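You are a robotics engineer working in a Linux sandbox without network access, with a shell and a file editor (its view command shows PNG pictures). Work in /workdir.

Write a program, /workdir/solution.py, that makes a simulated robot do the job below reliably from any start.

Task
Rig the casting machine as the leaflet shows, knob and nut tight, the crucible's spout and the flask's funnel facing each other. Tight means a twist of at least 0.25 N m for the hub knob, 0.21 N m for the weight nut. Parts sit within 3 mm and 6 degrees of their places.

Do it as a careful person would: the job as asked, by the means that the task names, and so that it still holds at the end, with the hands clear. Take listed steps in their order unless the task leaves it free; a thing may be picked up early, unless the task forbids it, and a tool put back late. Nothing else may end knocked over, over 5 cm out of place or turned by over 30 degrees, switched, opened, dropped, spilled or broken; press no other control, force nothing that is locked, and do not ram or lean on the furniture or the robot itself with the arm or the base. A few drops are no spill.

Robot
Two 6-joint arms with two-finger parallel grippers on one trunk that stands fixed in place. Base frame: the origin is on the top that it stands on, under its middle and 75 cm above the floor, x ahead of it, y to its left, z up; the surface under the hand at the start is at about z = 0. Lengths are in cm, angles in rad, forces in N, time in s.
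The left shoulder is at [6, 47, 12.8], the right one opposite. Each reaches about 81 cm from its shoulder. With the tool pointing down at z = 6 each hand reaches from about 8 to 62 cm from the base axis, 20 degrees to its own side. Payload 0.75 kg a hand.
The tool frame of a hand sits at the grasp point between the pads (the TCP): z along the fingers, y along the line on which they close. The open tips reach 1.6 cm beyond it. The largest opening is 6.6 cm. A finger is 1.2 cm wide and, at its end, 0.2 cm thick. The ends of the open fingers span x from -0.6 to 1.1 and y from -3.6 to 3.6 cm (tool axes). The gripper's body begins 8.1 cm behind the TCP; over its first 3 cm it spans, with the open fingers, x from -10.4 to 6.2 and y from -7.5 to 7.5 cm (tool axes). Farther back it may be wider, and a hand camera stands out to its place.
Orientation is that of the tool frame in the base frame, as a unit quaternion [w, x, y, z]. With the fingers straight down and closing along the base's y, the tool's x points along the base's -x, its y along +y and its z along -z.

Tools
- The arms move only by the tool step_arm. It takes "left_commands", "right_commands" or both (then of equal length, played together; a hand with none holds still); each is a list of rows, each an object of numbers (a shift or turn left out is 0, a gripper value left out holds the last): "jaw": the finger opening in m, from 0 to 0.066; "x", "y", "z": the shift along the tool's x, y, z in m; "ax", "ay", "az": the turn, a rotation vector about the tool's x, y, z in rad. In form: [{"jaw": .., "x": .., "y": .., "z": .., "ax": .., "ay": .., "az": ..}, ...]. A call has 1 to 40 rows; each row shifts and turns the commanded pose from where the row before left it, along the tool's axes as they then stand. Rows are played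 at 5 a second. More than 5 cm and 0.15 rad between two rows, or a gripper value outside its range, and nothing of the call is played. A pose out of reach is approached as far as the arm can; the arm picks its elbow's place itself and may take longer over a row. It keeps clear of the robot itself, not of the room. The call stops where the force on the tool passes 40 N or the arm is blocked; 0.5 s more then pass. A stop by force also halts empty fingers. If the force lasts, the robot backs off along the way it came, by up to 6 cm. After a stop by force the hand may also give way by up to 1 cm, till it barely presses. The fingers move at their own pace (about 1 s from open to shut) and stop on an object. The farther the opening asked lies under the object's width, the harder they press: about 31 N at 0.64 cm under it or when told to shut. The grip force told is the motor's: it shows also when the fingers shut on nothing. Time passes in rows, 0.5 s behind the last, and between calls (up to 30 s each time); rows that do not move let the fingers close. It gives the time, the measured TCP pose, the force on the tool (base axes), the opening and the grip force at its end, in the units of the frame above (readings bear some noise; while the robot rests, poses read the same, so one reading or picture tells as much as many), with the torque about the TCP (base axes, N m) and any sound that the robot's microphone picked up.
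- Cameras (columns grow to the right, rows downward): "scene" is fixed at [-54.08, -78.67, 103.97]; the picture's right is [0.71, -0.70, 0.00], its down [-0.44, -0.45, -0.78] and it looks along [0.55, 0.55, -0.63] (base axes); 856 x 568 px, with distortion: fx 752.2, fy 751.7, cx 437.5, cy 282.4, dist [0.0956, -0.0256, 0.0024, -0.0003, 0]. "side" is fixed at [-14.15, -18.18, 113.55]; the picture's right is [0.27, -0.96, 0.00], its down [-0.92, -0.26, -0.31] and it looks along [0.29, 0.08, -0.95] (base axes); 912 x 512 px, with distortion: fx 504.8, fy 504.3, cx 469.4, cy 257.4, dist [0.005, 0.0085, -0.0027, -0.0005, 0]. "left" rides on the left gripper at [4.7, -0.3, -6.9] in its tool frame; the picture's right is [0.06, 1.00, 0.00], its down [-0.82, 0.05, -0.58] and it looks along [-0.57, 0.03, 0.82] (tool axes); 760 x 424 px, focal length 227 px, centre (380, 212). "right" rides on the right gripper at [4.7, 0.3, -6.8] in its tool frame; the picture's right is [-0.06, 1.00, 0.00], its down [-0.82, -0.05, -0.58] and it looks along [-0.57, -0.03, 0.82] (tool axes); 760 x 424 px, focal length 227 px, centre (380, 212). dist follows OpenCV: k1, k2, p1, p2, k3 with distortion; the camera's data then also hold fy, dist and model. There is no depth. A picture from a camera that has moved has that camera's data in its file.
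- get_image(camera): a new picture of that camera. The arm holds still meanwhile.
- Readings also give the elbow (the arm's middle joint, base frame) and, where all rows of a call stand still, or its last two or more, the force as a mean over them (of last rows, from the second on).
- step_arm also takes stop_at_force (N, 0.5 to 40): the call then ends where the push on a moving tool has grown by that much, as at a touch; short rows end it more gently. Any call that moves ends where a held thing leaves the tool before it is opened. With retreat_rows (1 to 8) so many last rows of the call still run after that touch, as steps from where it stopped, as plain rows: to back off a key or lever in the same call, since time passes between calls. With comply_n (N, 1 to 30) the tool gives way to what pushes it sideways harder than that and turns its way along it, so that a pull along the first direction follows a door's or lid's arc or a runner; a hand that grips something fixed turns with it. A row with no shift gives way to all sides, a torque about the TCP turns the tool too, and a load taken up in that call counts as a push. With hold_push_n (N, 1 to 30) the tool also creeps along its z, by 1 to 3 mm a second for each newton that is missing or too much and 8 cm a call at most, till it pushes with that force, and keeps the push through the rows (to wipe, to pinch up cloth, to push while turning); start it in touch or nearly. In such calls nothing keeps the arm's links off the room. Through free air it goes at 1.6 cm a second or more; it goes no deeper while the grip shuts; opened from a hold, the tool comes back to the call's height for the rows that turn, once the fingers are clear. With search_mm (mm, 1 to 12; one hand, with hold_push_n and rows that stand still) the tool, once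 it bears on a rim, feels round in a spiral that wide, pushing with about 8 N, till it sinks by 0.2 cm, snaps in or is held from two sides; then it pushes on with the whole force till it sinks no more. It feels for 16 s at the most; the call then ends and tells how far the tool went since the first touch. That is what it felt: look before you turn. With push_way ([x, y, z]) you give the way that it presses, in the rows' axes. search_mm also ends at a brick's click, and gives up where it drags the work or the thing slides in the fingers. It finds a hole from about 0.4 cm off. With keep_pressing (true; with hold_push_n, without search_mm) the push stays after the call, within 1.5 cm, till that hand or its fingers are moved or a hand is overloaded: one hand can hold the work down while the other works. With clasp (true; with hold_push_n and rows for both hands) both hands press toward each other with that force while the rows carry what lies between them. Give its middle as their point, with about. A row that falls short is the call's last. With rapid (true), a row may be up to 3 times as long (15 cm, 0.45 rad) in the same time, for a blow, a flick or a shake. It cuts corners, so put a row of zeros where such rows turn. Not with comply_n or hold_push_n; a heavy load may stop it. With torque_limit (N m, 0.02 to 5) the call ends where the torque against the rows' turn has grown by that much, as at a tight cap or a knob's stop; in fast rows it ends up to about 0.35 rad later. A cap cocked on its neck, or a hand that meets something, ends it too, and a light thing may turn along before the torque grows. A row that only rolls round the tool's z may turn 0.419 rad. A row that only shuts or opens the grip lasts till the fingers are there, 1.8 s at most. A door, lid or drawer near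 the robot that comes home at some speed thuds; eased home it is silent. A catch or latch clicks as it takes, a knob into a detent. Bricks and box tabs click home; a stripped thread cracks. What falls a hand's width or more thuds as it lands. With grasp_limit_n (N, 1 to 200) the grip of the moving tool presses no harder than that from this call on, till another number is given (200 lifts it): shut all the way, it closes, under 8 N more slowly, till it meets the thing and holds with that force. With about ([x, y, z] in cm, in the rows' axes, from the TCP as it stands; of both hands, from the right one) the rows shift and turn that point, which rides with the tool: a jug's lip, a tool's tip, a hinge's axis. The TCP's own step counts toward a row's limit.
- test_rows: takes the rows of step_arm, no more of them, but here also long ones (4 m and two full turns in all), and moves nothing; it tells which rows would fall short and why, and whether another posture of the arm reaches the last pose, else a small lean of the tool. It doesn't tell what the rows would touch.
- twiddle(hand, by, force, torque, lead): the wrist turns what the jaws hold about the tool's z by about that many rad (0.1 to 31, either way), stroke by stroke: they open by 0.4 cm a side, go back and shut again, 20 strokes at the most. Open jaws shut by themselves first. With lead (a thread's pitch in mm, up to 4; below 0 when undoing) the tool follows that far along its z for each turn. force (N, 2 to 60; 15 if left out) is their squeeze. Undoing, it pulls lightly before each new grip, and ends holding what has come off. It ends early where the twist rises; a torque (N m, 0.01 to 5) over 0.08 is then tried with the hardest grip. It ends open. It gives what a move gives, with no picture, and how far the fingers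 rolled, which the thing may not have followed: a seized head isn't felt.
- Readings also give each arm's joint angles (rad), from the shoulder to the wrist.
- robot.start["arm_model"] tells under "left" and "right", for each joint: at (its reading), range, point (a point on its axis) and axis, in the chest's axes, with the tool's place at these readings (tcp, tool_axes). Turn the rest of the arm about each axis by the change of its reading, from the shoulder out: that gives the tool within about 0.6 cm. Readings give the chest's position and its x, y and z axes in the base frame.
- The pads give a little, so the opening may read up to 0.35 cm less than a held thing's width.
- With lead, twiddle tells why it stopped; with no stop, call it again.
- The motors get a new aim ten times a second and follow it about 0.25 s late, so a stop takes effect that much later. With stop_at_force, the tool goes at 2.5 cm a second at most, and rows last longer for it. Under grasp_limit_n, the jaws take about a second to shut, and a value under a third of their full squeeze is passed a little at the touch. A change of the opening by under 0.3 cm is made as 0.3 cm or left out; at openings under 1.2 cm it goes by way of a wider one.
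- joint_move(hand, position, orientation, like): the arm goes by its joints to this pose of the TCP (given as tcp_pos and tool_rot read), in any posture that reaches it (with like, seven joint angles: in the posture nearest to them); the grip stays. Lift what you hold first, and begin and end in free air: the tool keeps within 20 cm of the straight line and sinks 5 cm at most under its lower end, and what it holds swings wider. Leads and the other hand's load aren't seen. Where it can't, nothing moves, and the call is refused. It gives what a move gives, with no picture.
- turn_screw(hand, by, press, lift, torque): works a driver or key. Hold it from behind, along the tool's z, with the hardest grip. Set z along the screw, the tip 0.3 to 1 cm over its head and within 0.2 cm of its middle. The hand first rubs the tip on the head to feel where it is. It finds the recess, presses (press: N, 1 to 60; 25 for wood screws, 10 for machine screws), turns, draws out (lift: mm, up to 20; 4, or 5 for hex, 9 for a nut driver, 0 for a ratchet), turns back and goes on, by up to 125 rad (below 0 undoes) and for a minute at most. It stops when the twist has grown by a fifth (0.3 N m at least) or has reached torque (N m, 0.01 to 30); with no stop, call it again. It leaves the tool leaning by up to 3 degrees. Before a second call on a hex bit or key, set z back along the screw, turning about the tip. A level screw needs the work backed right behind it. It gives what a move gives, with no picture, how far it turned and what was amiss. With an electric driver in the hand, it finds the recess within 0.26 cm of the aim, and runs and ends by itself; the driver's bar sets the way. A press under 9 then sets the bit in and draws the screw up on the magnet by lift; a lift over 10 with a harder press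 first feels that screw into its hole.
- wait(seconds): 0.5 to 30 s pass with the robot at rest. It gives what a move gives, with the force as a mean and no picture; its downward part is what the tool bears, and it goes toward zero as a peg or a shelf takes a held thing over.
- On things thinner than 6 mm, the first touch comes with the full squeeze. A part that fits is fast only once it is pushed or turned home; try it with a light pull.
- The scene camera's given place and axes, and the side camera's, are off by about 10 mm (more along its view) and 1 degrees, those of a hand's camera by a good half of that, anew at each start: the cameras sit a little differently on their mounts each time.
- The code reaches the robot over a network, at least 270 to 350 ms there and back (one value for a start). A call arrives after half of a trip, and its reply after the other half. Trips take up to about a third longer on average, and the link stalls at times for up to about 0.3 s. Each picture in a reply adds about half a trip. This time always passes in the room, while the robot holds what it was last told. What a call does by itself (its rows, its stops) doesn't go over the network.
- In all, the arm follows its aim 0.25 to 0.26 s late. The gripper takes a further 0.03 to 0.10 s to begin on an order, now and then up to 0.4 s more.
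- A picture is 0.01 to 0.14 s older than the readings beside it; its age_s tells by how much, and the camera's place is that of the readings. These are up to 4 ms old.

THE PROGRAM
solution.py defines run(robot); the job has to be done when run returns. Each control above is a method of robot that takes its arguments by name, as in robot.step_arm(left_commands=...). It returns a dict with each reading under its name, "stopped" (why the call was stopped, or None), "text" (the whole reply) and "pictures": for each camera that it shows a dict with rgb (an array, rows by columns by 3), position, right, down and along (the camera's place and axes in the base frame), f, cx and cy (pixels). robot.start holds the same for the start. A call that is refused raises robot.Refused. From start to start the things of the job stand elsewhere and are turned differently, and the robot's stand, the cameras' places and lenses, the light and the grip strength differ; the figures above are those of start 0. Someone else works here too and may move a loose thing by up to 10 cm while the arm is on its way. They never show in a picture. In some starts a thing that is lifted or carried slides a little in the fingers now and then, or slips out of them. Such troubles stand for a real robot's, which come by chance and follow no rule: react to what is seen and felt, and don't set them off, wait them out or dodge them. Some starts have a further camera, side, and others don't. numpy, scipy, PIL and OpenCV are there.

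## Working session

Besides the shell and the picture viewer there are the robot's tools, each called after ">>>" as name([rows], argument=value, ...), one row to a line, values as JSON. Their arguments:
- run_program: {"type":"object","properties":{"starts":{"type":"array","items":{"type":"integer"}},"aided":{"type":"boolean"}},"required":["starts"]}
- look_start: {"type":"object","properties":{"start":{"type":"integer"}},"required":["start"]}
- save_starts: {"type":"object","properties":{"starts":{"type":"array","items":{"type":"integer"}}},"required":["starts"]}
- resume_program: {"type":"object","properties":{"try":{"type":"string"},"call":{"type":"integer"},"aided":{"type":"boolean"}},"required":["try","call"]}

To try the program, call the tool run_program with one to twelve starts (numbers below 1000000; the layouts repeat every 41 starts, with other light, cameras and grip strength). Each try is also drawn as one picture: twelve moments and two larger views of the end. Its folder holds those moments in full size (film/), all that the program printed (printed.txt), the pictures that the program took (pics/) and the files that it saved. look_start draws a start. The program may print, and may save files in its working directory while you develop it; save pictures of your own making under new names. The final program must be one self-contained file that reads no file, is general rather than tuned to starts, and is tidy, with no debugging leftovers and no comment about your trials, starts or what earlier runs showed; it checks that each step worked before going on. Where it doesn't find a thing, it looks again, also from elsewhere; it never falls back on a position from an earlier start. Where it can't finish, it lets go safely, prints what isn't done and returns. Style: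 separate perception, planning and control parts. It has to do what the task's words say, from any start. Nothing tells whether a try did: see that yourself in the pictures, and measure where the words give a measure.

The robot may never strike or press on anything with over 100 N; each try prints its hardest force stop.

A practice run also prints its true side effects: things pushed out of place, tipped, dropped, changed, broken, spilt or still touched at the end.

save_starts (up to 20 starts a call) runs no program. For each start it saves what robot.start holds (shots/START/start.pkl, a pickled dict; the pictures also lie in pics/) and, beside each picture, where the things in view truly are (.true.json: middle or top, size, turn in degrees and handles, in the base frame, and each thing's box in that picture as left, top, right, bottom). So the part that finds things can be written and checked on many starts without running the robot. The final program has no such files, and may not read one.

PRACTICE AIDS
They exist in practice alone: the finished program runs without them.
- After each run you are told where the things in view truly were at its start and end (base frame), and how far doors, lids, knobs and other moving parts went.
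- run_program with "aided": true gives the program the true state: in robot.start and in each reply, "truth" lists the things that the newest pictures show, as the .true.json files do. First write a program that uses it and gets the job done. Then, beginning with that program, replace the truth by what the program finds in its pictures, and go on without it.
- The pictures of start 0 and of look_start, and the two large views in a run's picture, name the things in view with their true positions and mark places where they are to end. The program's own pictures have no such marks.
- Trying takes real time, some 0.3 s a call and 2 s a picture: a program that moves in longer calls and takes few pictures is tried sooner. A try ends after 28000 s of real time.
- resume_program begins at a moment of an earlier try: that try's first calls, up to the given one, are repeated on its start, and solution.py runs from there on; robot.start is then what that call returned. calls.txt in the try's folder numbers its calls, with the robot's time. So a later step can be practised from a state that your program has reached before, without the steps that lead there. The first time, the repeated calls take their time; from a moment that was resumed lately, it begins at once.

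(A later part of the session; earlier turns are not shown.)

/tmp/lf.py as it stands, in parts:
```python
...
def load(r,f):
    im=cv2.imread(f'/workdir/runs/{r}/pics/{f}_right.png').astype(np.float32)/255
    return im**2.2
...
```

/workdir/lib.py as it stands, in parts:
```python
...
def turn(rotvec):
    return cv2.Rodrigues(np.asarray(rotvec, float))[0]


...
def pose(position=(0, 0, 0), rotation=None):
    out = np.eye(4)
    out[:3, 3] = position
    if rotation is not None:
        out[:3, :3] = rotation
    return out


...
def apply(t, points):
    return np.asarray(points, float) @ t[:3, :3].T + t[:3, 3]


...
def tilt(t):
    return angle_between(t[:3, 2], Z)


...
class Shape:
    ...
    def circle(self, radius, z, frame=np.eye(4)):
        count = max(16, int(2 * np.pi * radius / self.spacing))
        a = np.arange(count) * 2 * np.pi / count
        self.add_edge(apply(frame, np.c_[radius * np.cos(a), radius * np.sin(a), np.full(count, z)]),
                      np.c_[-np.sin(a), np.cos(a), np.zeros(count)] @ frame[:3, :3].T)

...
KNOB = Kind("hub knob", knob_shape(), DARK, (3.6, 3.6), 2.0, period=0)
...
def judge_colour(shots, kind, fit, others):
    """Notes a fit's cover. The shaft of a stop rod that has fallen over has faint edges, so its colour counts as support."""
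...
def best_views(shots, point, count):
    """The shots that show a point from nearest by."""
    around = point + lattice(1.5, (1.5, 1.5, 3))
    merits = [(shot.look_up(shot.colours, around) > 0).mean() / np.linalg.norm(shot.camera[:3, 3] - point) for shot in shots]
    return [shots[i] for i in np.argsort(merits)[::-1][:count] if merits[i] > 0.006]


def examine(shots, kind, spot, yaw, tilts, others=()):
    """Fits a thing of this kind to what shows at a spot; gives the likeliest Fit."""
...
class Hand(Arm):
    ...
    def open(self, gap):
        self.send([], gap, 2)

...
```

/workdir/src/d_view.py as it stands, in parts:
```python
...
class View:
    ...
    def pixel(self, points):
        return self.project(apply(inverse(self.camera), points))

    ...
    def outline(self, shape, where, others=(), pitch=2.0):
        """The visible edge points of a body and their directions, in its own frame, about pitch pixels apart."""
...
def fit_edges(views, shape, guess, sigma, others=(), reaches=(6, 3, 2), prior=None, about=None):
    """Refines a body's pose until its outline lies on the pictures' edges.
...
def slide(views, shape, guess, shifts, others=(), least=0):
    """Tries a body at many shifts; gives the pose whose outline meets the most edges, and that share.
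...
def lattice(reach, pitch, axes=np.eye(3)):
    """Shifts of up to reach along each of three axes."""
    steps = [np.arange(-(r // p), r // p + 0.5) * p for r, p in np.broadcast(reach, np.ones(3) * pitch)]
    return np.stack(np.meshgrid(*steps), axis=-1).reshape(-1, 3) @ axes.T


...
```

```bash
cd /workdir; grep -vE "route|steer|turn \[|machine|press|wobble|twist|lead" runs/040_start103/log.txt | cut -c1-200 | sed -n 1,140p
```

```text
[36] missing []
[36]   rescue weight 8.9 7.1 weight
[36] ===== casting arm : weight cost 7.1 (1, 2, 18) None [20.   -8.5  -0.05] [44.26 -2.04 -0.1 ] tilt 0.00
[38]   loose weight sup 0.85 cov 0.96 n 131 [-0.5 -0.4 -0.  -0.1 -0.1 -0. ]
[40]   loose weight sup 0.84 cov 0.96 n 169 [ 0.2  0.3  0.4 -0.5  0.  -0.3]
[41] at grasp [ 2.2  0.2  3.7 -0.1 -0.7  0.6] gap 5.81/0 F [-2.  -2.6  0.3] Tz 0.02 j5 2.27
[42] closed gap 4.20/30 F [-3.  -3.4  0.2] Tz -0.02 j5 2.27
[44]   held sup 0.78 n 153 [-2.2 -0.4 -0.8  0.6 -4.9  0.3] moved 0.80 n 139 [-1.2 -0.2 -1.2  0.2 -1.6 -0.2]
[46]   held sup 0.77 n 140 [ 0.3  0.3  0.3 -0.5  0.2 -0.2] moved 0.79 n 148 [ 0.4  0.4  0.3 -0.9  0.6 -0.7]
[53]   rescue weight nut 8.7 5.5 weight nut
[53] ===== casting arm : weight nut cost 5.5 (0, 4, 21) None [40.  51.5  0. ] [32.25 12.72  0.45] tilt 0.58
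[56]   loose weight nut sup 0.96 cov 0.99 n 101 [-0.  -0.3  1.8 -1.2 -1.2  0.2]
[58]   loose weight nut sup 0.89 cov 0.97 n 130 [-0.5 -0.3 -0.6  1.3  1.2 -0.4]
[59] at grasp [ 0.2 -1.6  0.  -0.1 -0.  -0. ] gap 4.20/0 F [ 0.4 -0.1  1.2] Tz -0.02 j5 -0.01
[60] closed gap 2.90/30 F [ 0.1 -0.1  3.6] Tz 0.00 j5 -0.02
[62]   held sup 0.83 n 118 [ 0.  -0.1  0.2  0.2  1.4  0.3] moved 0.85 n 118 [ 1.  -0.   0.6 -0.1  5.9 -0. ]
[64]   held sup 0.84 n 118 [ 0.1 -0.   0.2  0.   0.   0. ] moved 0.85 n 118 [ 0.6 -0.   0.5  0.   2.6  0. ]
[71]   rescue crucible 20.9 4.1 crucible
[71] ===== casting arm : crucible cost 4.1 (1, 0, 0) None [ 47.5 -23.5   0. ] [34.71 -9.36 -0.12] tilt 0.01
[74]   loose crucible sup 0.84 cov 1.00 n 287 [-0.4 -0.1  0.7  0.5 -0.1  0. ]
[76]   loose crucible sup 0.78 cov 1.00 n 352 [-0.3 -0.1  0.1 -0.3  0.3 -0.2]
[77] at grasp [ 1.1 -0.   2.3 -0.  -0.   0.2] gap 6.09/0 F [0.4 0.5 0.8] Tz 0.01 j5 0.09
[78] closed gap 4.71/13 F [-0.3 -0.5  1. ] Tz 0.04 j5 0.10
[80]   held sup 0.72 n 371 [ 0.2  0.1 -1.3 -0.1  0.3  0.1] moved 0.72 n 374 [ 0.2  0.1 -1.3 -0.1  0.4  0.1]
[82]   held sup 0.69 n 372 [ 0.   0.  -0.  -0.   0.   0.1] moved 0.69 n 373 [ 0.1  0.  -0.1 -0.   0.1  0.1]
[89] ===== casting arm : casting arm cost 8.4 (0, 3, 12) None [52.12 46.88  0.  ] [12.3   0.07  0.04] tilt 0.00
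[92]   loose casting arm sup 0.80 cov 1.00 n 299 [-1.  -0.6  0.4  0.1  0.1 -0.1]
[94]   loose casting arm sup 0.81 cov 1.00 n 289 [-0.5 -0.2 -0.4  0.   0.1 -0.1]
[95] at grasp [-0.2  0.5  0.6  0.  -0.2  0.2] gap 4.77/0 F [-0.5  2.1  0.5] Tz -0.01 j5 -0.94
[96] closed gap 3.56/30 F [-0.3  2.3  0.6] Tz 0.02 j5 -0.95
[98]   held sup 0.80 n 265 [ 0.2  0.2 -0.  -0.2 -0.4 -0.2] moved 0.80 n 264 [ 0.2  0.2 -0.  -0.2 -0.4 -0.2]
[101]   held sup 0.75 n 266 [-0.   0.   0.  -0.3 -0.   0.2] moved 0.75 n 265 [-0.   0.   0.  -0.4 -0.   0.2]
[108] ===== casting arm : casting arm cost 1.1 (0, 0, 12) 0.0 None [52.25 46.92  0.04] tilt 0.00
[110]   loose casting arm sup 0.78 cov 1.00 n 340 [0.6 1.1 0.3 0.2 0.3 0.2]
[112]   loose casting arm sup 0.79 cov 1.00 n 322 [ 0.4  0.1 -0.1  0.2 -0.2  0. ]
[113] at grasp [ 0.4  0.2  2.1  0.  -0.4 -0. ] gap 4.77/0 F [0.2 0.3 0.8] Tz 0.02 j5 -0.79
[114] closed gap 3.56/30 F [0.2 0.4 4.8] Tz -0.06 j5 -0.79
[116]   held sup 0.82 n 291 [-0.1 -0.1 -0.2 -0.2 -0.   0.2] moved 0.82 n 291 [-0.1 -0.  -0.2 -0.2 -0.   0.2]
[118]   held sup 0.85 n 291 [ 0.   0.  -0.   0.1 -0.  -0. ] moved 0.85 n 291 [ 0.  -0.  -0.   0.1 -0.  -0. ]
[120]   held sup 0.86 n 291 [-0.  0. -0. -0.  0. -0.] moved 0.86 n 291 [-0.  0. -0.  0.  0. -0.]
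[120] hover [-1.7 -3.1 -1.7 -0.5 -0.5 -0.3] gap 3.56/30 F [ 0.2 -0.  -3.6] Tz -0.05 j5 2.54
[122]   held sup 0.85 n 291 [ 0.  0.  0.  0. -0. -0.] moved 0.85 n 291 [ 0. -0.  0.  0. -0. -0.]
[122] hover [-1.8  0.3  1.  -0.2  0.2  0.1] gap 3.56/30 F [ 0.6 -0.2 -3.7] Tz 0.00 j5 2.54
[137]   held sup 0.85 n 291 [ 0.  0. -0. -0. -0. -0.] moved 0.85 n 291 [ 0.  0. -0. -0. -0. -0.]
[137] entered [-0.1  0.2 -4.1  1.  -0.2  0.1] gap 3.56/30 F [-0.4  0.3 -4.2] Tz -0.03 j5 2.55
[148]   held sup 0.81 n 267 [-0.1  0.  -0.4 -0.2 -0.9 -0. ] moved 0.81 n 267 [-0.1  0.  -0.4 -0.3 -0.9 -0. ]
[148] lowered [-0.3 -0.1  0.2  0.2 -0.5 -0.4] gap 3.56/30 F [0.9 0.2 4.8] Tz -0.02 j5 2.54
[148] centre -0.09 [-0.3 -0.1  0.2  0.2 -0.5 -0.4] gap 3.56/30 F [0.9 0.2 4.8] Tz -0.02 j5 2.54
[151]   held sup 0.80 n 266 [ 0. -0. -0.  0. -0. -0.] moved 0.79 n 266 [ 0.  0. -0. -0. -0. -0.]
[151] centre 0.15 [-0.3  0.   0.3  0.3 -0.6  0.6] gap 3.56/30 F [ 0.1  0.6 -4.8] Tz -0.04 j5 2.55
[155]   held sup 0.81 n 267 [-0.  0. -0. -0.  0. -0.] moved 0.81 n 267 [-0.   0.  -0.  -0.1  0.  -0. ]
[155] centre -0.04 [ 0.2 -0.3  0.3  0.2 -0.9 -0.2] gap 3.56/30 F [ 1.6 -1.5 -0.7] Tz 0.07 j5 2.54
[159]   mounted casting arm cov 0.99 [('0.84', 332, array([-0.2,  0.3,  2.4,  3.8, -0.4, -0.2])), ('0.84', 333, array([-0.2,  0.3,  2.4,  3.8, -0.4, -0.2])), ('0.85', 333, array([-0.2,  0.2,  2.5,  3.
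[159] placed casting arm [-0.2  0.3  2.4  3.8 -0.4 -0.2] ('truth', [37.5, 4.5, 10.0], -90.0, 4)
[159] ===== washer : washer cost 2.2 (0, 0, 1) 2.8797932657906435 None [25.32 21.7   0.03] tilt 0.00
[161]   loose washer sup 0.85 cov 0.91 n 102 [ 0.2 -1.   0.1 -0.1 -0.1 -0. ]
[163]   loose washer sup 0.82 cov 0.88 n 127 [-0.2 -0.3  0.5 -0.2 -0.4  0.1]
[164] at grasp [-2.3 -0.7  0.8 -0.3  0.1  0.2] gap 4.18/0 F [ 0.2 -0.2  0.9] Tz 0.00 j5 1.10
[165] closed gap 2.86/30 F [-0.1 -0.5  4.6] Tz -0.01 j5 1.10
[167]   held sup 0.68 n 118 [ 0.1  0.  -0.1  0.3 -1.2 -0.2] moved 0.69 n 118 [ 0.1  0.  -0.   0.3 -1.5 -0.2]
[169]   held sup 0.55 n 117 [-0.6 -0.1  0.2 -0.2  0.4  0. ] moved 0.59 n 117 [-1.  -0.   0.8  0.   0.4  0. ]
[171]   held sup 0.48 n 117 [-0.3  0.1  0.2 -0.   0.5 -0. ] moved 0.51 n 117 [-0.2  0.   0.3  0.3  1.9 -0. ]
[171] hover [ 0.8 -1.1 -3.9  0.1 -0.1 -0. ] gap 2.86/31 F [-0.4  0.7  0.2] Tz -0.04 j5 2.51
[173]   held sup 0.46 n 117 [-0.   0.   0.2 -0.1  0.2 -0. ] moved 0.45 n 117 [-0.   0.1  0.2 -0.1  0.5 -0. ]
[173] hover [-2.1  0.1 -1.4  0.4  0.2  0. ] gap 2.86/30 F [ 0.2 -0.1  0.4] Tz -0.01 j5 2.50
[191]   held sup 0.46 n 117 [-0.   0.   0.1 -0.   0.3 -0. ] moved 0.47 n 117 [ 0.2  0.  -0.1  0.2  1.4 -0. ]
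[191] entered [ 0.2 -0.  -4.3  0.5  0.6  0.1] gap 2.86/30 F [-0.8  1.5 -0.3] Tz -0.04 j5 2.51
[198]   held sup 0.41 n 87 [ 0.2 -0.3 -0.   0.2 -0.1  0.1] moved 0.44 n 90 [ 0.3 -0.3 -0.4 -0.1 -1.2  0. ]
[198] lowered [ 0.1 -0.7 -0.4  0.9 -0.1  0. ] gap 2.84/30 F [-1.7  2.6 11.2] Tz 0.02 j5 2.51
[202]   mounted washer cov 0.98 [('0.35', 113, array([-0.2, -0.2,  0.3,  1.8,  0.5, -0. ])), ('0.35', 113, array([-0.1, -0.2,  0.4,  2. , -0. , -0. ])), ('0.39', 113, array([-0.3, -1.7,  5.3,  0.1, -0
[204]   mounted washer cov 0.98 [('0.25', 107, array([ 0.1, -0.6,  0.8,  1. , -1.4, -0. ])), ('0.23', 103, array([ 0.2, -0.9,  0.3,  0.8, -1.6, -0. ])), ('0.24', 127, array([-4.5, -1.2, 31.5, -0.4,  2
[206]   mounted washer cov 1.00 [('0.56', 76, array([-1.1, -0.9,  0.5,  0.4,  2. ,  0. ])), ('0.56', 75, array([-1. , -1. ,  0.6,  0.2,  1.8,  0. ])), ('0.49', 85, array([ 4.3, -1.7,  8.6,  0. , -2.6,
[206] placed washer [-1.1 -0.9  0.5  0.4  2.   0. ] ('truth', [37.5, 6.4, 8.0], -171.0, 4)
[206] ===== hub knob : hub knob cost 0.2 (0, 0, 9) 0.0 None [54.59 35.66  0.05] tilt 0.00
[209]   loose hub knob sup 0.61 cov 0.95 n 277 [-1.3 -0.8  0.7  0.2  0.2 -0. ]
[211]   loose hub knob sup 0.56 cov 0.93 n 333 [ 0.3 -0.2 -0.3  0.2  0.  -0.1]
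[212] at grasp [-1.1 -1.5 -0.  -0.3 -0.1  0.6] gap 5.19/0 F [0.3 0.4 0.6] Tz -0.03 j5 2.57
[213] closed gap 3.85/30 F [0.  0.2 2.4] Tz 0.00 j5 2.57
[215]   held sup 0.53 n 339 [ 0.   0.   0.2 -0.1 -0.1 -0.6] moved 0.53 n 339 [-0.   0.   0.2 -0.1 -0.1 -0.6]
[216] TROUBLE the left arm was held up (stopped in row 5 (left hand): the held thing left the tool; the commanded pose is now the measured one) ['gap 0.00/21 F [ 0.6  0.3 -1.2] Tz 0.03 j5 2.56', 'gap 
[220] lost hub knob
[226] search hub knob [53.3  35.71  6.  ] []
[226] search hub knob [53.3  35.71  6.  ] []
[233] search hub knob [48.   37.52  1.08] []
[233] search hub knob [48.   37.52  1.08] []
[239] search hub knob [54. 36.  6.] []
[239] search hub knob [54. 36.  6.] []
[245] search hub knob [35. 36.  6.] []
[245] search hub knob [35. 36.  6.] []
[253] search hub knob [54. 12.  6.] []
[253] search hub knob [54. 12.  6.] []
[260] search hub knob [35. 12.  6.] []
[260] search hub knob [35. 12.  6.] []
[267] search hub knob [15.44 28.64  6.49] []
[267] search hub knob [15.44 28.64  6.49] []
[271] search hub knob [-1.43 39.51  2.36] []
[271] search hub knob [-1.43 39.51  2.36] []
[278] search hub knob [16. 36.  6.] []
[278] search hub knob [16. 36.  6.] []
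[284] search hub knob [ 4.16 36.44  2.33] []
[284] search hub knob [ 4.16 36.44  2.33] []
[286] search hub knob [ 9.68 56.1   2.99] []
[286] search hub knob [ 9.68 56.1   2.99] []
[292] search hub knob [16. 12.  6.] []
[292] search hub knob [16. 12.  6.] []
[294] search hub knob [-5.26  0.14  1.87] []
[294] search hub knob [-5.26  0.14  1.87] []
[301] search hub knob [-1.35 -5.45  1.72] []
[301] search hub knob [-1.35 -5.45  1.72] []
[309] search hub knob [ 54. -12.   6.] []
[309] search hub knob [ 54. -12.   6.] []
[316] search hub knob [ -2.34 -24.61  11.44] []
[316] search hub knob [ -2.34 -24.61  11.44] []
[322] search hub knob [  4.32 -29.07   4.25] []
[322] search hub knob [  4.32 -29.07   4.25] []
[328] search hub knob [ 35. -12.   6.] []
[328] search hub knob [ 35. -12.   6.] []
[334] search hub knob [  9.3  -38.17   1.39] []
[334] search hub knob [  9.3  -38.17   1.39] []
[341] search hub knob [ 47.24 -22.96   3.6 ] []
[341] search hub knob [ 47.24 -22.96   3.6 ] []
[348] search hub knob [ 2. 22.  3.] []
[348] search hub knob [ 2. 22.  3.] []
[350] search hub knob [-4.54 40.73  1.75] []
[350] search hub knob [-4.54 40.73  1.75] []
[355] search hub knob [ 56.75 -46.73   2.25] []
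[357]   loose hub knob sup 0.42 cov 0.80 n 234 [ 3.7 -2.8 -4.9  0.2 -0.2  0.2]
[359]   loose hub knob sup 0.52 cov 0.42 n 261 [-2.7 -2.9  0.6  0.2  1.1 -0. ]
[361]   loose hub knob sup 0.52 cov 0.69 n 294 [ 2.5 -8.   0.  -0.4 -0.2  0.6]
[361] search hub knob [ 56.75 -46.73   2.25] [(array([ 47.08, -24.04,   2.62]), '0.02', ('truth', [29.5, -46.5, 2.0], -90.0, 0))]
[363]   mounted washer cov 0.96 [('0.59', 96, array([ 0.6, -0.5, -1.1,  1.4, -0.9, -0. ])), ('0.58', 96, array([ 0.3, -0.5, -0.6,  1.5,  1. , -0. ])), ('0.60', 96, array([ 0.6, -0.6, -1.2,  1.1, -0.9,
[363] placed washer [ 0.6 -0.5 -1.1  1.4 -0.9 -0. ] ('truth', [37.5, 6.4, 8.0], -171.0, 4)
[364] ===== hub knob : hub knob cost 18.3 (1, 2, 16) None [17.5  6.5  0. ] [ 47.08 -24.04   2.62] tilt 0.02
[367]   loose hub knob sup 0.43 cov 0.85 n 215 [ 3.1  6.8 -0.7 -0.1 -0.1  0.2]
[367] lost hub knob
[374] search hub knob [ 47.11 -24.03   6.  ] []
[374] search hub knob [ 47.11 -24.03   6.  ] []
[378] search hub knob [ 57.14 -46.97   2.04] []
[378] search hub knob [ 57.14 -46.97   2.04] []
[384] search hub knob [ 45.07 -51.69  10.64] []
```

```bash
cd /workdir; grep -vE "route|steer|turn \[|machine|press|wobble|twist|lead" runs/040_start103/log.txt | cut -c1-240 | sed -n 141,290p | awk '!seen[$0]++' | grep -vE "^\[[0-9]+\] search.*\[\]$" | head -90
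```

```text
[441]   loose hub knob sup 0.18 cov 0.24 n 221 [-5.4  9.5 -0.  -0.1 -0.7 -1.2]
[443]   loose hub knob sup 0.09 cov 0.00 n 200 [ -8.5 -10.3   1.2  -2.   -0.7   3.7]
[445]   loose hub knob sup 0.12 cov 0.00 n 231 [ -1.2 -11.1   1.2  -2.6  -1.3   3.4]
[507]   loose hub knob sup 0.44 cov 0.97 n 195 [ 0.9 -0.1  0.2 -4.2 -1.   0.1]
[510]   loose hub knob sup 0.46 cov 0.95 n 201 [ 0.1 -1.4  0.7 -1.5 -3.4  0.1]
[512]   loose hub knob sup 0.48 cov 0.96 n 253 [ 0.3 -0.3  0.9  4.5  1.1  0.2]
[512] search hub knob [54. 12.  6.] [(array([47.98, 37.53,  2.3 ]), '3.09', ('truth', [48.3, 37.6, 1.1], -26.0, 180))]
[512] ===== hub knob : hub knob cost 43.3 (0, np.int64(54), 20) None [55.39 37.95  2.  ] [47.98 37.53  2.3 ] tilt 3.09
[514]   loose hub knob sup 0.56 cov 0.79 n 195 [-0.8 -0.8 -1.9 -2.3  2.1  0.2]
[516]   loose hub knob sup 0.49 cov 0.68 n 237 [ 0.6 -0.5 -0.2 -1.8  0.7  0.1]
[517] at grasp [ 2.4 -3.8 10.8 -0.6 -0.3  0.5] gap 5.19/0 F [2.4 0.4 8.2] Tz -0.05 j5 -2.32
[517] TROUBLE the fingers do not get down to the hub knob ['gap 5.19/0 F [2.4 0.4 8.2] Tz -0.05 j5 -2.32', 'gap 6.60/0 F [ 1.2 -0.   0.9] Tz 0.00 j5 0.08']
[518] ===== hub knob : hub knob cost 52.1 (0, np.int64(54), 22) None [55.39 37.95  2.  ] [47.95 37.4   2.1 ] tilt 3.11
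[520]   loose hub knob sup 0.51 cov 0.78 n 246 [-0.8  0.5 -0.3  1.1  0.5  0.1]
[522]   loose hub knob sup 0.53 cov 0.62 n 238 [ 0.1 -0.1  0.8 -0.3  0.3  0. ]
[523] at grasp [ 3.2  1.4  5.4  0.2 -0.8  0.4] gap 5.19/0 F [6.7 0.9 2. ] Tz -0.04 j5 -2.55
[523] TROUBLE the fingers do not get down to the hub knob ['gap 5.19/0 F [6.7 0.9 2. ] Tz -0.04 j5 -2.55', 'gap 6.60/0 F [ 1.2 -0.   0.9] Tz 0.00 j5 0.08']
[524] ===== hub knob : hub knob cost 60.0 (0, np.int64(54), 7) None [55.39 37.95  2.  ] [47.88 37.44  2.15] tilt 3.11
[527]   loose hub knob sup 0.59 cov 0.82 n 190 [ 2.   1.2  0.2  2.3 -0.9 -0.1]
[529]   loose hub knob sup 0.52 cov 0.63 n 242 [ 0.1 -0.2  0.1  1.1 -1.2  0.8]
[530] at grasp [ 4.5  0.8 10.4  1.3 -0.9 -0.5] gap 5.19/0 F [ 1.6 -1.1 14.3] Tz 0.01 j5 2.30
[530] TROUBLE the fingers do not get down to the hub knob ['gap 5.19/0 F [ 1.6 -1.1 14.3] Tz 0.01 j5 2.30', 'gap 6.60/0 F [ 1.2 -0.   0.9] Tz 0.00 j5 0.08']
[531] ===== hub knob : hub knob cost 57.5 (0, np.int64(54), 22) None [55.39 37.95  2.  ] [48.1  37.54  2.19] tilt 3.10
[534]   loose hub knob sup 0.57 cov 0.79 n 228 [-2.4 -0.6 -1.1 -2.9  1.2 -0.1]
[536]   loose hub knob sup 0.52 cov 0.55 n 237 [ 0.5 -0.4  0.5 -0.5  0.6  0. ]
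[537] at grasp [ 1.7  0.3  5.   0.2 -0.5  0. ] gap 5.19/0 F [6.8 0.7 1.6] Tz -0.09 j5 -2.54
[538] closed gap 3.74/30 F [4.6 0.3 0.5] Tz -0.04 j5 -2.54
[540]   held sup 0.43 n 222 [-1.3  0.1  0.4  0.   2.9 -0. ] moved 0.52 n 223 [-0.7  0.3 -3.1 -0.2 -0.4 -0.1]
[543]   held sup 0.45 n 221 [ 0.  -0.  -0.1 -0.1  0.1  0.1] moved 0.51 n 224 [ 0.7 -0.1 -3.7 -0.1 -3.2  0.3]
[551] lost hub knob
[559]   loose hub knob sup 0.58 cov 0.71 n 222 [ 0.2  0.3 -1.8 -0.   0.   0.1]
[561]   loose hub knob sup 0.59 cov 0.78 n 176 [-0.2 -1.1  0.9  0.1 -0.   0.3]
[563]   loose hub knob sup 0.55 cov 0.94 n 129 [-0.1  0.5  2.1 -0.2  0.1 -0.6]
[563] search hub knob [55.   36.24  6.  ] [(array([55.48, 38.17,  1.97]), '1.57', ('truth', [55.5, 37.3, 1.9], 165.0, 90))]
[563] ===== hub knob : hub knob cost 15.1 (0, np.int64(48), 6) None [55.2  37.25  0.59] [55.48 38.17  1.97] tilt 1.57
[565]   loose hub knob sup 0.60 cov 0.59 n 212 [ 0.4  0.8 -2.2  0.  -0.   0. ]
[567]   loose hub knob sup 0.56 cov 0.51 n 279 [ 0.6  0.1 -0.2 -0.2  0.1  0.3]
[568] at grasp [ 0.1  1.3 -1.1  0.1  0.   0.2] gap 5.19/0 F [ 0.1 -0.3  0.7] Tz 0.02 j5 1.79
[569] closed gap 3.65/30 F [-0.  -0.5  2.2] Tz -0.01 j5 1.79
[571]   held sup 0.56 n 267 [ 0.1 -0.1 -1.  -0.  -0.3 -0.2] moved 0.56 n 266 [ 0.1 -0.1 -1.  -0.  -0.3 -0.2]
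[573]   held sup 0.63 n 267 [ 0.1  0.  -0.2 -0.  -0.  -0.1] moved 0.63 n 268 [ 0.1  0.  -0.3 -0.  -0.1 -0.2]
[581] lost hub knob
[590]   loose hub knob sup 0.61 cov 0.96 n 318 [-0.  -0.2 -1.4 -0.2  0.3 -0. ]
[592]   loose hub knob sup 0.62 cov 0.92 n 239 [-0.2  0.   0.3  0.2  0.1 -0.1]
[594]   loose hub knob sup 0.62 cov 0.93 n 239 [ 0.2 -0.3  0.   0.1 -0.2 -0. ]
[594] search hub knob [54.94 36.26  6.  ] [(array([55.27, 37.63,  0.09]), '0.00', ('truth', [55.6, 37.8, 1.1], 139.0, 0))]
[594] ===== hub knob : hub knob cost 0.1 (0, 0, 23) 1.0471975511965976 None [55.27 37.63  0.09] tilt 0.00
[596]   loose hub knob sup 0.48 cov 0.94 n 287 [-0.3  0.2  0.4 -0.1 -0.5  0. ]
[598]   loose hub knob sup 0.52 cov 0.94 n 333 [ 0.6 -0.  -0.5  0.2  0.1  0.1]
[599] at grasp [-0.9 -0.4  0.8  0.1  0.  -0. ] gap 5.17/0 F [0.1 0.1 0.8] Tz -0.01 j5 -0.03
[600] closed gap 3.63/29 F [0.4 0.3 2.7] Tz -0.01 j5 -0.03
[602]   held sup 0.40 n 305 [-2.7 -0.  -0.3 -0.5 -6.6 -0.1] moved 0.61 n 315 [-1.6 -0.1 -0.5 -0.1 -0.4  0.1]
[604]   held sup 0.56 n 316 [ 0.  -0.   0.   0.1  0.2  0. ] moved 0.56 n 316 [ 0.  -0.1  0.   0.2  0.2  0. ]
[606]   held sup 0.55 n 316 [-0.  -0.   0.   0.2 -0.   0. ] moved 0.55 n 316 [-0.  -0.1  0.   0.2 -0.   0. ]
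[606] hover [-0.8 -4.2 -2.1 -0.2 -0.2 -0. ] gap 3.63/30 F [-0.4  0.8 -0.1] Tz -0.02 j5 0.15
[608]   held sup 0.57 n 316 [ 0.1 -0.  -0.   0.   0.1  0. ] moved 0.57 n 316 [ 0.1 -0.  -0.   0.1  0.2  0. ]
[608] hover [ 1.6  2.5  0.6  0.  -0.1  0. ] gap 3.63/30 F [-0.8  1.1  0.1] Tz 0.00 j5 0.16
[610]   held sup 0.54 n 316 [-0.1  0.   0.   0.  -0.  -0. ] moved 0.54 n 316 [-0.1  0.   0.  -0.  -0.1 -0. ]
[610] hover [-2.   0.6 -2.8  0.1  0.3  0. ] gap 3.63/30 F [ 0.4 -0.2  0.3] Tz -0.01 j5 0.15
[643]   held sup 0.54 n 316 [-0.1 -0.   0.   0.1 -0.1  0. ] moved 0.54 n 315 [-0.1 -0.   0.   0.1 -0.1  0. ]
[643] entered [ 0.1 -0.5 -4.4  1.1  0.7 -0.1] gap 3.63/30 F [-0.1 -0.   0.3] Tz 0.01 j5 0.16
[645]   held sup 0.54 n 316 [ 0.1  0.   0.1  0.2  0.3 -0. ] moved 0.54 n 316 [ 0.1 -0.   0.1  0.2  0.4 -0. ]
[645] lowered [ 0.  -0.8  8.7 -0.2 -0.1 -0.2] gap 3.61/30 F [ 1.6 -1.9  9.4] Tz -0.04 j5 0.16
[650]   mounted hub knob cov 1.00 [('0.59', 333, array([-0.5, -0.1,  0.6,  0.4, -0.1, -0. ])), ('0.59', 333, array([-0.5, -0.2,  0.6,  0.3, -0. , -0.1])), ('0.59', 333, array([-0.5, -0.2,  0.6,  0.3,  0. ,  0. ])), ('0.59', 333, array([-0.5
[651] regrip height 0.91 [-0.3  0.5  1.9 -0.2 -0.2  0. ]
[659]   mounted hub knob cov 1.00 [('0.58', 339, array([-0.5, -0.2,  0. ,  0.1, -0.1, -0. ])), ('0.58', 339, array([-0.5, -0.2,  0. ,  0.1, -0.1, -0. ])), ('0.58', 339, array([-0.5, -0.2,  0. ,  0.1, -0.1, -0. ])), ('0.58', 339, array([-0.5
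[660] regrip height 0.77 [ 1.1 -0.   1.6 -0.1 -0.4 -0. ]
[668]   mounted hub knob cov 1.00 [('0.58', 338, array([-0.5, -0.2, -0.1,  0.1,  0. , -0. ])), ('0.57', 338, array([-0.6, -0.2, -0.1,  0.1,  0.1,  0. ])), ('0.58', 338, array([-0.6, -0.2, -0.1,  0.2,  0. ,  0. ])), ('0.58', 338, array([-0.5
[669] regrip height 0.64 [-0.9 -1.   0.2 -0.4 -0.5  0. ]
[677]   mounted hub knob cov 1.00 [('0.59', 338, array([-0.5, -0. ,  0. ,  0.3,  0. , -0. ])), ('0.59', 338, array([-0.5, -0. ,  0. ,  0.3,  0. , -0. ])), ('0.59', 338, array([-0.5, -0. ,  0. ,  0.3,  0.1, -0. ])), ('0.59', 338, array([-0.5
[678] regrip height 0.51 [ 1.4 -1.7  1.  -0.3 -0.5  0. ]
[686]   mounted hub knob cov 1.00 [('0.61', 338, array([-0.5, -0.1,  0.1,  0.2,  0.2, -0. ])), ('0.61', 338, array([-0.6, -0.1,  0.1,  0.2,  0.2,  0. ])), ('0.61', 338, array([-0.6, -0.1,  0.1,  0.2,  0.2,  0. ])), ('0.61', 338, array([-0.6
[687] regrip height 0.39 [ 0.6  0.1  2.   0.1 -0.3 -0. ]
[695]   mounted hub knob cov 1.00 [('0.58', 338, array([-0.5, -0.2, -0. ,  0.2, -0.3, -0. ])), ('0.58', 338, array([-0.5, -0.2, -0. ,  0.2, -0.2, -0. ])), ('0.58', 338, array([-0.5, -0.2, -0. ,  0.2, -0.2, -0. ])), ('0.57', 338, array([-0.5
[696] regrip height 0.26 [ 2.  -0.2  2.3 -0.1 -0.4 -0. ]
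[704]   mounted hub knob cov 1.00 [('0.57', 338, array([-0.6, -0.2, -0.2,  0.2, -0.1, -0. ])), ('0.57', 338, array([-0.6, -0.2, -0.2,  0.2, -0.1, -0.1])), ('0.57', 338, array([-0.6, -0.2, -0.2,  0.2, -0. , -0. ])), ('0.57', 338, array([-0.6
[705] regrip height 0.14 [ 1.9 -1.5  0.6  0.  -0.5 -0. ]
[711]   mounted hub knob cov 1.00 [('0.56', 339, array([-0.4,  0. ,  0.4,  0.4, -0.1,  0. ])), ('0.56', 339, array([-0.4,  0. ,  0.3,  0.4, -0.1,  0.1])), ('0.56', 339, array([-0.5,  0.1,  0.3,  0.4, -0.1,  0. ])), ('0.56', 339, array([-0.4
[712] regrip height 0.07 [ 1.6 -1.3 -0.2 -0.3 -0.3  0. ]
[718]   mounted hub knob cov 1.00 [('0.48', 319, array([-0.3, -0.2,  1.1, -0.4, -0.2, -0. ])), ('0.48', 320, array([-0.4, -0.1,  1.1, -0.3,  0. , -0. ])), ('0.40', 308, array([-0.6, -0.7,  2.6, -4.6,  2.4,  0. ])), ('0.48', 320, array([-0.4
[718] placed hub knob [-0.3 -0.2  1.1 -0.4 -0.2  0. ] ('truth', [37.5, 6.5, 9.3], 102.0, 0)
[718] ===== weight : weight cost 0.3 (0, 0, 14) 2.8797932657906435 None [35.59 41.23  1.09] tilt 0.00
[720]   loose weight sup 0.69 cov 0.98 n 182 [-2.  -0.7  1.2 -0.2  0.4  0.1]
[722]   loose weight sup 0.62 cov 0.98 n 220 [ 0.4 -0.4 -0.5 -0.9  0.4  0.4]
[723] at grasp [ 0.7 -0.3 -0.1 -0.1 -0.   0.1] gap 5.85/0 F [ 0.2 -0.1  0.9] Tz -0.01 j5 -2.36
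[724] closed gap 4.27/30 F [-0.  -0.3  2.5] Tz 0.01 j5 -2.37
[726]   held sup 0.62 n 208 [ 0.4 -0.   0.1 -0.3  3.5  0.1] moved 0.62 n 208 [ 0.4 -0.   0.1 -0.4  3.5 -0. ]
[728]   held sup 0.65 n 209 [ 0.1 -0.  -0.2 -0.2  0.   0. ] moved 0.65 n 209 [ 0.2 -0.  -0.3 -0.4  0.1  0.1]
[730]   held sup 0.62 n 209 [ 0.   0.  -0.  -0.3  0.   0. ] moved 0.63 n 209 [ 0.   0.  -0.  -0.7 -0.1  0.1]
[730] hover [-1.   0.6 -8.   0.2  0.3 -0. ] gap 4.22/29 F [ 0.4  0.  -1. ] Tz -0.03 j5 -0.57
```

```bash
cd /workdir; ./py - <<'E'
import pickle
def recs(run):
    with open('/workdir/runs/%s/record.pkl'%run,'rb') as f:
        while True:
            try: yield pickle.load(f)
            except EOFError: return
last=None
for n,r in enumerate(recs('040_start103')):
    if n==0: r=(0,0,r)
    t=r[2].get('truth')
    if t:
        k=[(x['name'],x['centre'],x['tilt']) for x in t if 'knob' in x['name']]
        if k and k!=last: print(n,r[2].get('clock'),k); last=k
    if n>700: break
E
```

```text
0 0.0 [('hub knob', [54.8, 35.7, 1.1], 0)]
1 4.7 [('hub knob', [54.8, 35.7, 1.1], 0), ('end knob', [29.5, -46.5, 2.0], 0)]
24 65.6 [('hub knob', [54.8, 35.7, 1.1], 0)]
26 69.7 [('hub knob', [54.8, 35.7, 1.1], 0), ('end knob', [29.5, -46.5, 2.0], 0)]
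28 75.3 [('hub knob', [54.8, 35.7, 1.1], 0)]
30 78.7 [('hub knob', [54.8, 35.7, 1.1], 0), ('end knob', [29.5, -46.5, 2.0], 0)]
37 122.0 [('hub knob', [54.8, 35.7, 1.1], 0)]
45 140.3 [('hub knob', [54.8, 35.7, 1.1], 0), ('end knob', [29.5, -46.5, 2.0], 0)]
73 216.5 [('hub knob', [54.8, 35.7, 1.1], 0)]
81 234.2 [('hub knob', [54.8, 35.7, 1.1], 0), ('end knob', [29.5, -46.5, 2.0], 0)]
117 327.7 [('hub knob', [54.8, 35.7, 1.1], 0)]
160 402.8 [('hub knob', [54.8, 35.7, 1.1], 0), ('end knob', [29.5, -46.5, 2.0], 0)]
168 421.0 [('hub knob', [54.8, 35.7, 1.1], 0)]
207 502.0 [('hub knob', [54.8, 35.7, 1.1], 0), ('end knob', [29.5, -46.5, 2.0], 0)]
213 517.8 [('hub knob', [54.6, 35.6, 1.1], 0), ('end knob', [29.5, -46.5, 2.0], 0)]
214 520.5 [('hub knob', [54.4, 35.7, 3.9], 1), ('end knob', [29.5, -46.5, 2.0], 0)]
216 523.4 [('hub knob', [48.3, 37.6, 1.1], 180), ('end knob', [29.5, -46.5, 2.0], 0)]
286 None [('hub knob', [48.3, 37.6, 1.1], 180)]
287 797.2 [('hub knob', [48.3, 37.6, 1.1], 180), ('end knob', [29.5, -46.5, 2.0], 0)]
302 853.7 [('hub knob', [48.3, 37.6, 1.1], 180)]
310 887.3 [('hub knob', [48.3, 37.6, 1.1], 180), ('end knob', [29.5, -46.5, 2.0], 0)]
323 927.4 [('hub knob', [48.3, 37.6, 1.1], 180)]
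327 938.2 [('hub knob', [48.3, 37.6, 1.1], 180), ('end knob', [29.5, -46.5, 2.0], 0)]
340 993.7 [('hub knob', [48.3, 37.6, 1.1], 180)]
342 1000.6 [('hub knob', [48.3, 37.6, 1.1], 180), ('end knob', [29.5, -46.5, 2.0], 0)]
352 1031.4 [('hub knob', [48.3, 37.6, 1.1], 180)]
356 1044.5 [('hub knob', [48.3, 37.6, 1.1], 180), ('end knob', [29.5, -46.5, 2.0], 0)]
358 1054.1 [('hub knob', [48.3, 37.6, 1.1], 180)]
360 1061.2 [('hub knob', [48.3, 37.6, 1.1], 180), ('end knob', [29.5, -46.5, 2.0], 0)]
362 1071.2 [('hub knob', [48.3, 37.6, 1.1], 180)]
365 1089.3 [('hub knob', [48.3, 37.6, 1.1], 180), ('end knob', [29.5, -46.5, 2.0], 0)]
368 1104.4 [('hub knob', [48.3, 37.6, 1.1], 180)]
370 1111.4 [('hub knob', [48.3, 37.6, 1.1], 180), ('end knob', [29.5, -46.5, 2.0], 0)]
375 1133.3 [('hub knob', [48.3, 37.6, 1.1], 180)]
379 1150.5 [('hub knob', [48.3, 37.6, 1.1], 180), ('end knob', [29.5, -46.5, 2.0], 0)]
385 1176.1 [('hub knob', [48.3, 37.6, 1.1], 180)]
387 1185.9 [('hub knob', [48.3, 37.6, 1.1], 180), ('end knob', [29.5, -46.5, 2.0], 0)]
405 1255.1 [('hub knob', [48.3, 37.6, 1.1], 180)]
412 1287.3 [('hub knob', [48.3, 37.6, 1.1], 180), ('end knob', [29.5, -46.5, 2.0], 0)]
446 1419.0 [('hub knob', [48.3, 37.6, 1.1], 180)]
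450 1430.1 [('hub knob', [48.3, 37.6, 1.1], 180), ('end knob', [29.5, -46.5, 2.0], 0)]
538 1742.6 [('hub knob', [48.3, 37.5, 1.1], 180), ('end knob', [29.5, -46.5, 2.0], 0)]
539 1745.3 [('hub knob', [48.1, 37.1, 3.7], 180), ('end knob', [29.5, -46.5, 2.0], 0)]
541 1755.8 [('hub knob', [54.9, 37.4, 4.3], 92), ('end knob', [29.5, -46.5, 2.0], 0)]
542 1758.1 [('hub knob', [55.4, 37.5, 4.4], 91), ('end knob', [29.5, -46.5, 2.0], 0)]
544 1761.6 [('hub knob', [55.4, 37.4, 3.1], 91), ('end knob', [29.5, -46.5, 2.0], 0)]
545 1763.8 [('hub knob', [55.5, 37.3, 2.9], 91), ('end knob', [29.5, -46.5, 2.0], 0)]
546 1766.1 [('hub knob', [55.5, 37.3, 2.6], 91), ('end knob', [29.5, -46.5, 2.0], 0)]
547 1768.4 [('hub knob', [55.5, 37.3, 2.1], 91), ('end knob', [29.5, -46.5, 2.0], 0)]
548 1770.4 [('hub knob', [55.5, 37.2, 2.0], 91), ('end knob', [29.5, -46.5, 2.0], 0)]
549 1771.9 [('hub knob', [55.7, 37.2, 1.9], 91), ('end knob', [29.5, -46.5, 2.0], 0)]
550 1773.5 [('hub knob', [55.5, 37.3, 1.9], 90), ('end knob', [29.5, -46.5, 2.0], 0)]
569 1839.9 [('hub knob', [55.5, 37.3, 1.8], 90), ('end knob', [29.5, -46.5, 2.0], 0)]
570 1842.5 [('hub knob', [55.3, 37.3, 4.7], 90), ('end knob', [29.5, -46.5, 2.0], 0)]
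572 1847.1 [('hub knob', [55.7, 37.1, 3.5], 32), ('end knob', [29.5, -46.5, 2.0], 0)]
574 1850.4 [('hub knob', [55.3, 36.9, 2.5], 31), ('end knob', [29.5, -46.5, 2.0], 0)]
575 1852.7 [('hub knob', [55.3, 36.9, 2.1], 31), ('end knob', [29.5, -46.5, 2.0], 0)]
576 1855.0 [('hub knob', [55.3, 36.9, 1.6], 31), ('end knob', [29.5, -46.5, 2.0], 0)]
577 1857.2 [('hub knob', [55.3, 36.8, 1.5], 31), ('end knob', [29.5, -46.5, 2.0], 0)]
578 1859.5 [('hub knob', [55.4, 36.8, 1.5], 31), ('end knob', [29.5, -46.5, 2.0], 0)]
579 1860.9 [('hub knob', [55.3, 36.7, 1.5], 31), ('end knob', [29.5, -46.5, 2.0], 0)]
580 1862.6 [('hub knob', [55.6, 37.8, 1.1], 0), ('end knob', [29.5, -46.5, 2.0], 0)]
600 1922.3 [('hub knob', [55.6, 37.6, 1.1], 0), ('end knob', [29.5, -46.5, 2.0], 0)]
601 1925.0 [('hub knob', [55.5, 37.5, 3.9], 0), ('end knob', [29.5, -46.5, 2.0], 0)]
603 1934.0 [('hub knob', [37.3, 6.4, 13.9], 0), ('end knob', [29.5, -46.5, 2.0], 0)]
605 1937.3 [('hub knob', [37.6, 7.0, 11.5], 1)]
607 1940.7 [('hub knob', [37.4, 6.3, 11.3], 0)]
609 1944.0 [('hub knob', [37.7, 6.5, 11.6], 0)]
611 1946.4 [('hub knob', [37.6, 6.5, 11.5], 0)]
612 1948.1 [('hub knob', [37.5, 6.5, 11.5], 0)]
613 1949.7 [('hub knob', [37.5, 6.6, 11.3], 0)]
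615 1953.0 [('hub knob', [37.4, 6.6, 11.2], 1)]
616 1954.7 [('hub knob', [37.5, 6.5, 11.1], 1)]
617 1956.3 [('hub knob', [37.5, 6.6, 11.1], 1)]
618 1958.0 [('hub knob', [37.6, 6.5, 11.1], 1)]
619 1959.7 [('hub knob', [37.6, 6.5, 11.1], 0)]
621 1963.0 [('hub knob', [37.6, 6.5, 11.0], 0)]
623 1966.3 [('hub knob', [37.4, 6.7, 10.9], 1)]
624 1967.9 [('hub knob', [37.6, 6.5, 10.8], 1)]
625 1969.6 [('hub knob', [37.5, 6.6, 10.8], 1)]
627 1972.9 [('hub knob', [37.5, 6.5, 10.8], 1)]
630 1977.9 [('hub knob', [37.6, 6.4, 10.8], 1)]
633 1982.8 [('hub knob', [37.5, 6.6, 10.7], 1)]
634 1984.5 [('hub knob', [37.5, 6.5, 10.7], 1)]
637 1989.5 [('hub knob', [37.6, 6.5, 10.7], 1)]
638 1991.1 [('hub knob', [37.6, 6.5, 10.6], 1)]
639 1992.8 [('hub knob', [37.6, 6.4, 10.6], 1)]
640 1994.4 [('hub knob', [37.5, 6.5, 10.4], 1)]
642 1997.7 [('hub knob', [37.5, 6.5, 10.3], 1)]
644 2000.7 [('hub knob', [37.5, 6.5, 10.2], 0)]
653 2038.3 [('hub knob', [37.5, 6.5, 10.1], 0)]
654 2040.1 [('hub knob', [37.5, 6.5, 10.0], 0)]
662 2073.4 [('hub knob', [37.5, 6.5, 9.9], 0)]
671 2108.8 [('hub knob', [37.5, 6.5, 9.8], 0)]
680 2140.7 [('hub knob', [37.5, 6.5, 9.7], 0)]
689 2176.5 [('hub knob', [37.5, 6.5, 9.5], 0)]
698 2212.6 [('hub knob', [37.5, 6.5, 9.4], 0)]
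```

```bash
cd /workdir; rm -f /tmp/srv_a.*; (./py srv.py 040_start103 233 a > /tmp/srv_a.log 2>&1 &); ./ask a <<'E'
print(FR.keys())
L=FR['search']; shots=L['shots']; print(len(shots), L['point'])
E
cat /tmp/srv_a.log; cat src/b1_shape.py
```

```text
dict_keys(['<module>', 'main', 'work', 'attempt', 'recover', 'lose', 'search', 'views_of', 'travel', 'follow', 'send', 'call'])
6 [54. 36.  6.]


class Shape:
    """A rigid body: convex solids with hollows, and the edges that a camera may see of it."""

    SIDES = 24

    def __init__(self, spacing=0.1):
        self.spacing = spacing
        self.solids, self.hulls, self.cones = [], [], []
        self.points, self.tangents = np.zeros((0, 3)), np.zeros((0, 3))

    def line(self, a, b):
        a, b = np.array(a, float), np.array(b, float)
        count = max(2, int(round(np.linalg.norm(b - a) / self.spacing)))
        self.add_edge(a + np.outer((np.arange(count) + 0.5) / count, b - a), np.tile(unit(b - a), (count, 1)))

    def loop(self, corners):
        for a, b in zip(corners, np.roll(corners, -1, axis=0)):
            self.line(a, b)

    def box_edges(self, near, far):
        self.loop(near)
        self.loop(far)
        for a, b in zip(near, far):
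            self.line(a, b)

    def circle(self, radius, z, frame=np.eye(4)):
        count = max(16, int(2 * np.pi * radius / self.spacing))
        a = np.arange(count) * 2 * np.pi / count
        self.add_edge(apply(frame, np.c_[radius * np.cos(a), radius * np.sin(a), np.full(count, z)]),
                      np.c_[-np.sin(a), np.cos(a), np.zeros(count)] @ frame[:3, :3].T)

    def add_edge(self, points, tangents):
        self.points, self.tangents = np.vstack([self.points, points]), np.vstack([self.tangents, tangents])

    def turned(self, profile, frame=np.eye(4), outer=False):
        """The corners of a polyhedron that stands for a turned profile of (radius, z)."""
        a = np.arange(self.SIDES) * 2 * np.pi / self.SIDES
        grow = 1 / np.cos(np.pi / self.SIDES) if outer else 1
        return apply(frame, np.vstack([np.c_[grow * r * np.cos(a), grow * r * np.sin(a), np.full(a.size, z)]
                                       for r, z in profile]))

    def lathe(self, profile, frame=np.eye(4), rims=(), limbs=(), hollows=()):
        """A turned solid; rims and limbs number the profile's corners and sides that show as edges."""
        self.solid(self.turned(profile, frame), hollows)
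        for i in rims:
            self.circle(*profile[i], frame)
        self.cones += [(frame, profile[i], profile[i + 1]) for i in limbs]

    def bore(self, radius, z0, z1, frame=np.eye(4)):
        return self.turned([(radius, z0 - 0.01), (radius, z1 + 0.01)], frame, outer=True)

    def block(self, low, high, hollows=()):
        """A box; gives its bottom corners and its top corners."""
        foot = np.array([[low[0], low[1]], [high[0], low[1]], [high[0], high[1]], [low[0], high[1]]], float)
        bottom, top = np.c_[foot, np.full(4, low[2])], np.c_[foot, np.full(4, high[2])]
        self.solid(np.vstack([bottom, top]), hollows)
        return bottom, top

    def solid(self, corners, hollows=()):
        middle = (corners.min(axis=0) + corners.max(axis=0)) / 2
        radius = np.linalg.norm(corners - middle, axis=1).max()
        self.solids.append((middle, radius, self.faces(corners), [self.faces(h) for h in hollows]))
        self.hulls.append(corners)

    @staticmethod
    def faces(corners):
        return np.unique(ConvexHull(corners).equations.round(5), axis=0).astype(np.float32)

    def ball(self):
        """The middle and the radius of a ball around the whole body."""
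        corners = np.vstack(self.hulls + [self.points])
        middle = (corners.min(axis=0) + corners.max(axis=0)) / 2
        return middle, np.linalg.norm(corners - middle, axis=1).max()

    def skin(self):
        """Points all over the outside of the solids, about 0.4 cm apart."""
        points = []
        for corners in self.hulls:
            for a, b, c in corners[ConvexHull(corners).simplices]:
                count = int(max(np.linalg.norm(b - a), np.linalg.norm(c - a), np.linalg.norm(c - b)) / 0.3) + 1
                u, v = np.array(np.triu_indices(count + 1)) / count
                points.append(a + np.outer(u, b - a) + np.outer(1 - v, c - a))
        points = np.vstack(points)
        return points[np.unique(np.round(points / 0.4), axis=0, return_index=True)[1]]

    def clearance(self, poses, points):
        """For each of an array of poses, how far the body stays from the points and from the table."""
        gaps = np.full(len(poses), 5.0)
        for (middle, radius, faces, _), corners in zip(self.solids, self.hulls):
            gaps = np.minimum(gaps, (poses[:, 2, :3] @ corners.T).min(axis=1) + poses[:, 2, 3])
            for i, near in enumerate(points.query_ball_point(poses[:, :3, :3] @ middle + poses[:, :3, 3], radius + 2)):
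                if near:
                    local = (points.data[near] - poses[i, :3, 3]) @ poses[i, :3, :3]
                    gaps[i] = min(gaps[i], (local @ faces[:, :3].T + faces[:, 3]).max(axis=1).min())
        return gaps

    def lowest(self, rotation):
        """The height of the lowest point over the origin when the body is so turned."""
        return min((corners @ rotation[2]).min() for corners in self.hulls)

    def edges(self, eye):
        """Points on the edges and on the limbs as seen from eye, with their directions."""
        points, tangents = [self.points], [self.tangents]
        for frame, (r0, z0), (r1, z1) in self.cones:
            e = apply(inverse(frame), eye)
            ratio = (r0 + (r1 - r0) * (e[2] - z0) / (z1 - z0)) / max(np.hypot(e[0], e[1]), 1e-6)
            if abs(ratio) < 1:
                count = max(2, int(abs(z1 - z0) / self.spacing))
                for a in heading(e) + np.array([-1, 1]) * np.arccos(ratio):
                    p, q = apply(frame, [[r * np.cos(a), r * np.sin(a), z] for r, z in ((r0, z0), (r1, z1))])
                    points.append(p + np.outer((np.arange(count) + 0.5) / count, q - p))
                    tangents.append(np.tile(unit(q - p), (count, 1)))
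        return np.vstack(points), np.vstack(tangents)

    def hides(self, eye, points, least=0.04):
        """Which of the points this body hides from eye (all in the body's own frame)."""
        rays = (points - eye).astype(np.float32)
        length = np.linalg.norm(rays, axis=1)
        hidden = np.zeros(len(points), bool)
        for middle, radius, faces, hollows in self.solids:
            to = middle - eye
            along = np.clip(rays @ to / length, 0, length)
            near = np.flatnonzero(~hidden & (to @ to - 2 * along * (rays @ to) / length + along ** 2 < radius ** 2))
            if near.size:
                enter, leave = self.span(faces, eye, rays[near], 0.0, 1.0)
                inside = np.maximum(leave - enter, 0)
                for hollow in hollows:
                    a, b = self.span(hollow, eye, rays[near], enter, leave)
                    inside -= np.maximum(b - a, 0)
                hidden[near] = inside * length[near] > least
        return hidden

    @staticmethod
    def span(faces, eye, rays, enter, leave):
        rate = rays @ faces[:, :3].T
        rate[np.abs(rate) < 1e-9] = 1e-9
        at = -(faces[:, :3] @ eye.astype(np.float32) + faces[:, 3]) / rate
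        return (np.maximum(np.where(rate < 0, at, -np.inf).max(axis=1), enter),
                np.minimum(np.where(rate > 0, at, np.inf).min(axis=1), leave))
```

```bash
cd /workdir; ./ask a <<'E'
L=FR['search']; shots=L['shots']
w=pose([47.98,37.53,2.25],turn(np.pi*X))
ims=[]
for s in shots:
    f=fit_edges([s],KNOB.shape,slide([s],KNOB.shape,w,lattice((.6,.6,.3),.1))[0],[.3,.3,.1,.02,.02,.1],(),(5,3,2)); judge_colour([s],KNOB,f,())
    print('%.2f %d %.2f'%(f.support,f.count,f.cover),f.pose[:3,3])
    c=s.pixel(w[:3,3]).astype(int); r=50
    im=cv2.copyMakeBorder(s.rgb[:,:,::-1],r,r,r,r,0)[max(c[1],0):max(c[1],0)+2*r,max(c[0],0):max(c[0],0)+2*r]
    if im.shape[:2]!=(2*r,2*r): continue
    im=cv2.resize((255*(im/255.)**0.6).astype(np.uint8),None,fx=4,fy=4,interpolation=cv2.INTER_CUBIC); im2=im.copy()
    pts,_=s.outline(KNOB.shape,f.pose)
    for p in s.pixel(apply(f.pose,pts)): cv2.circle(im2,tuple((4*(p-c+r)+1.5).astype(int).tolist()),1,(0,0,255),-1)
    ims.append(np.vstack([im,im2]))
cv2.imwrite('/tmp/m.png',np.hstack(ims[:4] if len(ims)<5 else ims[-4:]))
near=best_views(shots,np.array([48.,37.5,1.1]),5)
for tilts in ([0],[np.pi]):
    f=examine(near,KNOB,np.array([48.,37.5,2.0]),0,tilts); print(tilts,'%.2f %d %.2f'%(f.support,f.count,f.cover),f.pose[:3,3],tilt(f.pose))
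E
```

```text
0.47 206 0.95 [47.99 37.67  2.03]
0.50 150 0.96 [47.93 37.39  2.11]
0.38 189 0.96 [47.94 37.49  2.2 ]
0.49 190 0.93 [47.97 37.51  2.26]
0.47 189 0.95 [48.05 37.55  2.24]
0.50 258 0.95 [48.02 37.5   2.13]
[0] 0.49 1306 0.95 [48.02 37.52 -0.73] 0.00026369622656273277
[3.141592653589793] 0.42 1014 0.95 [47.91 37.5   2.18] 3.079638348040912
```

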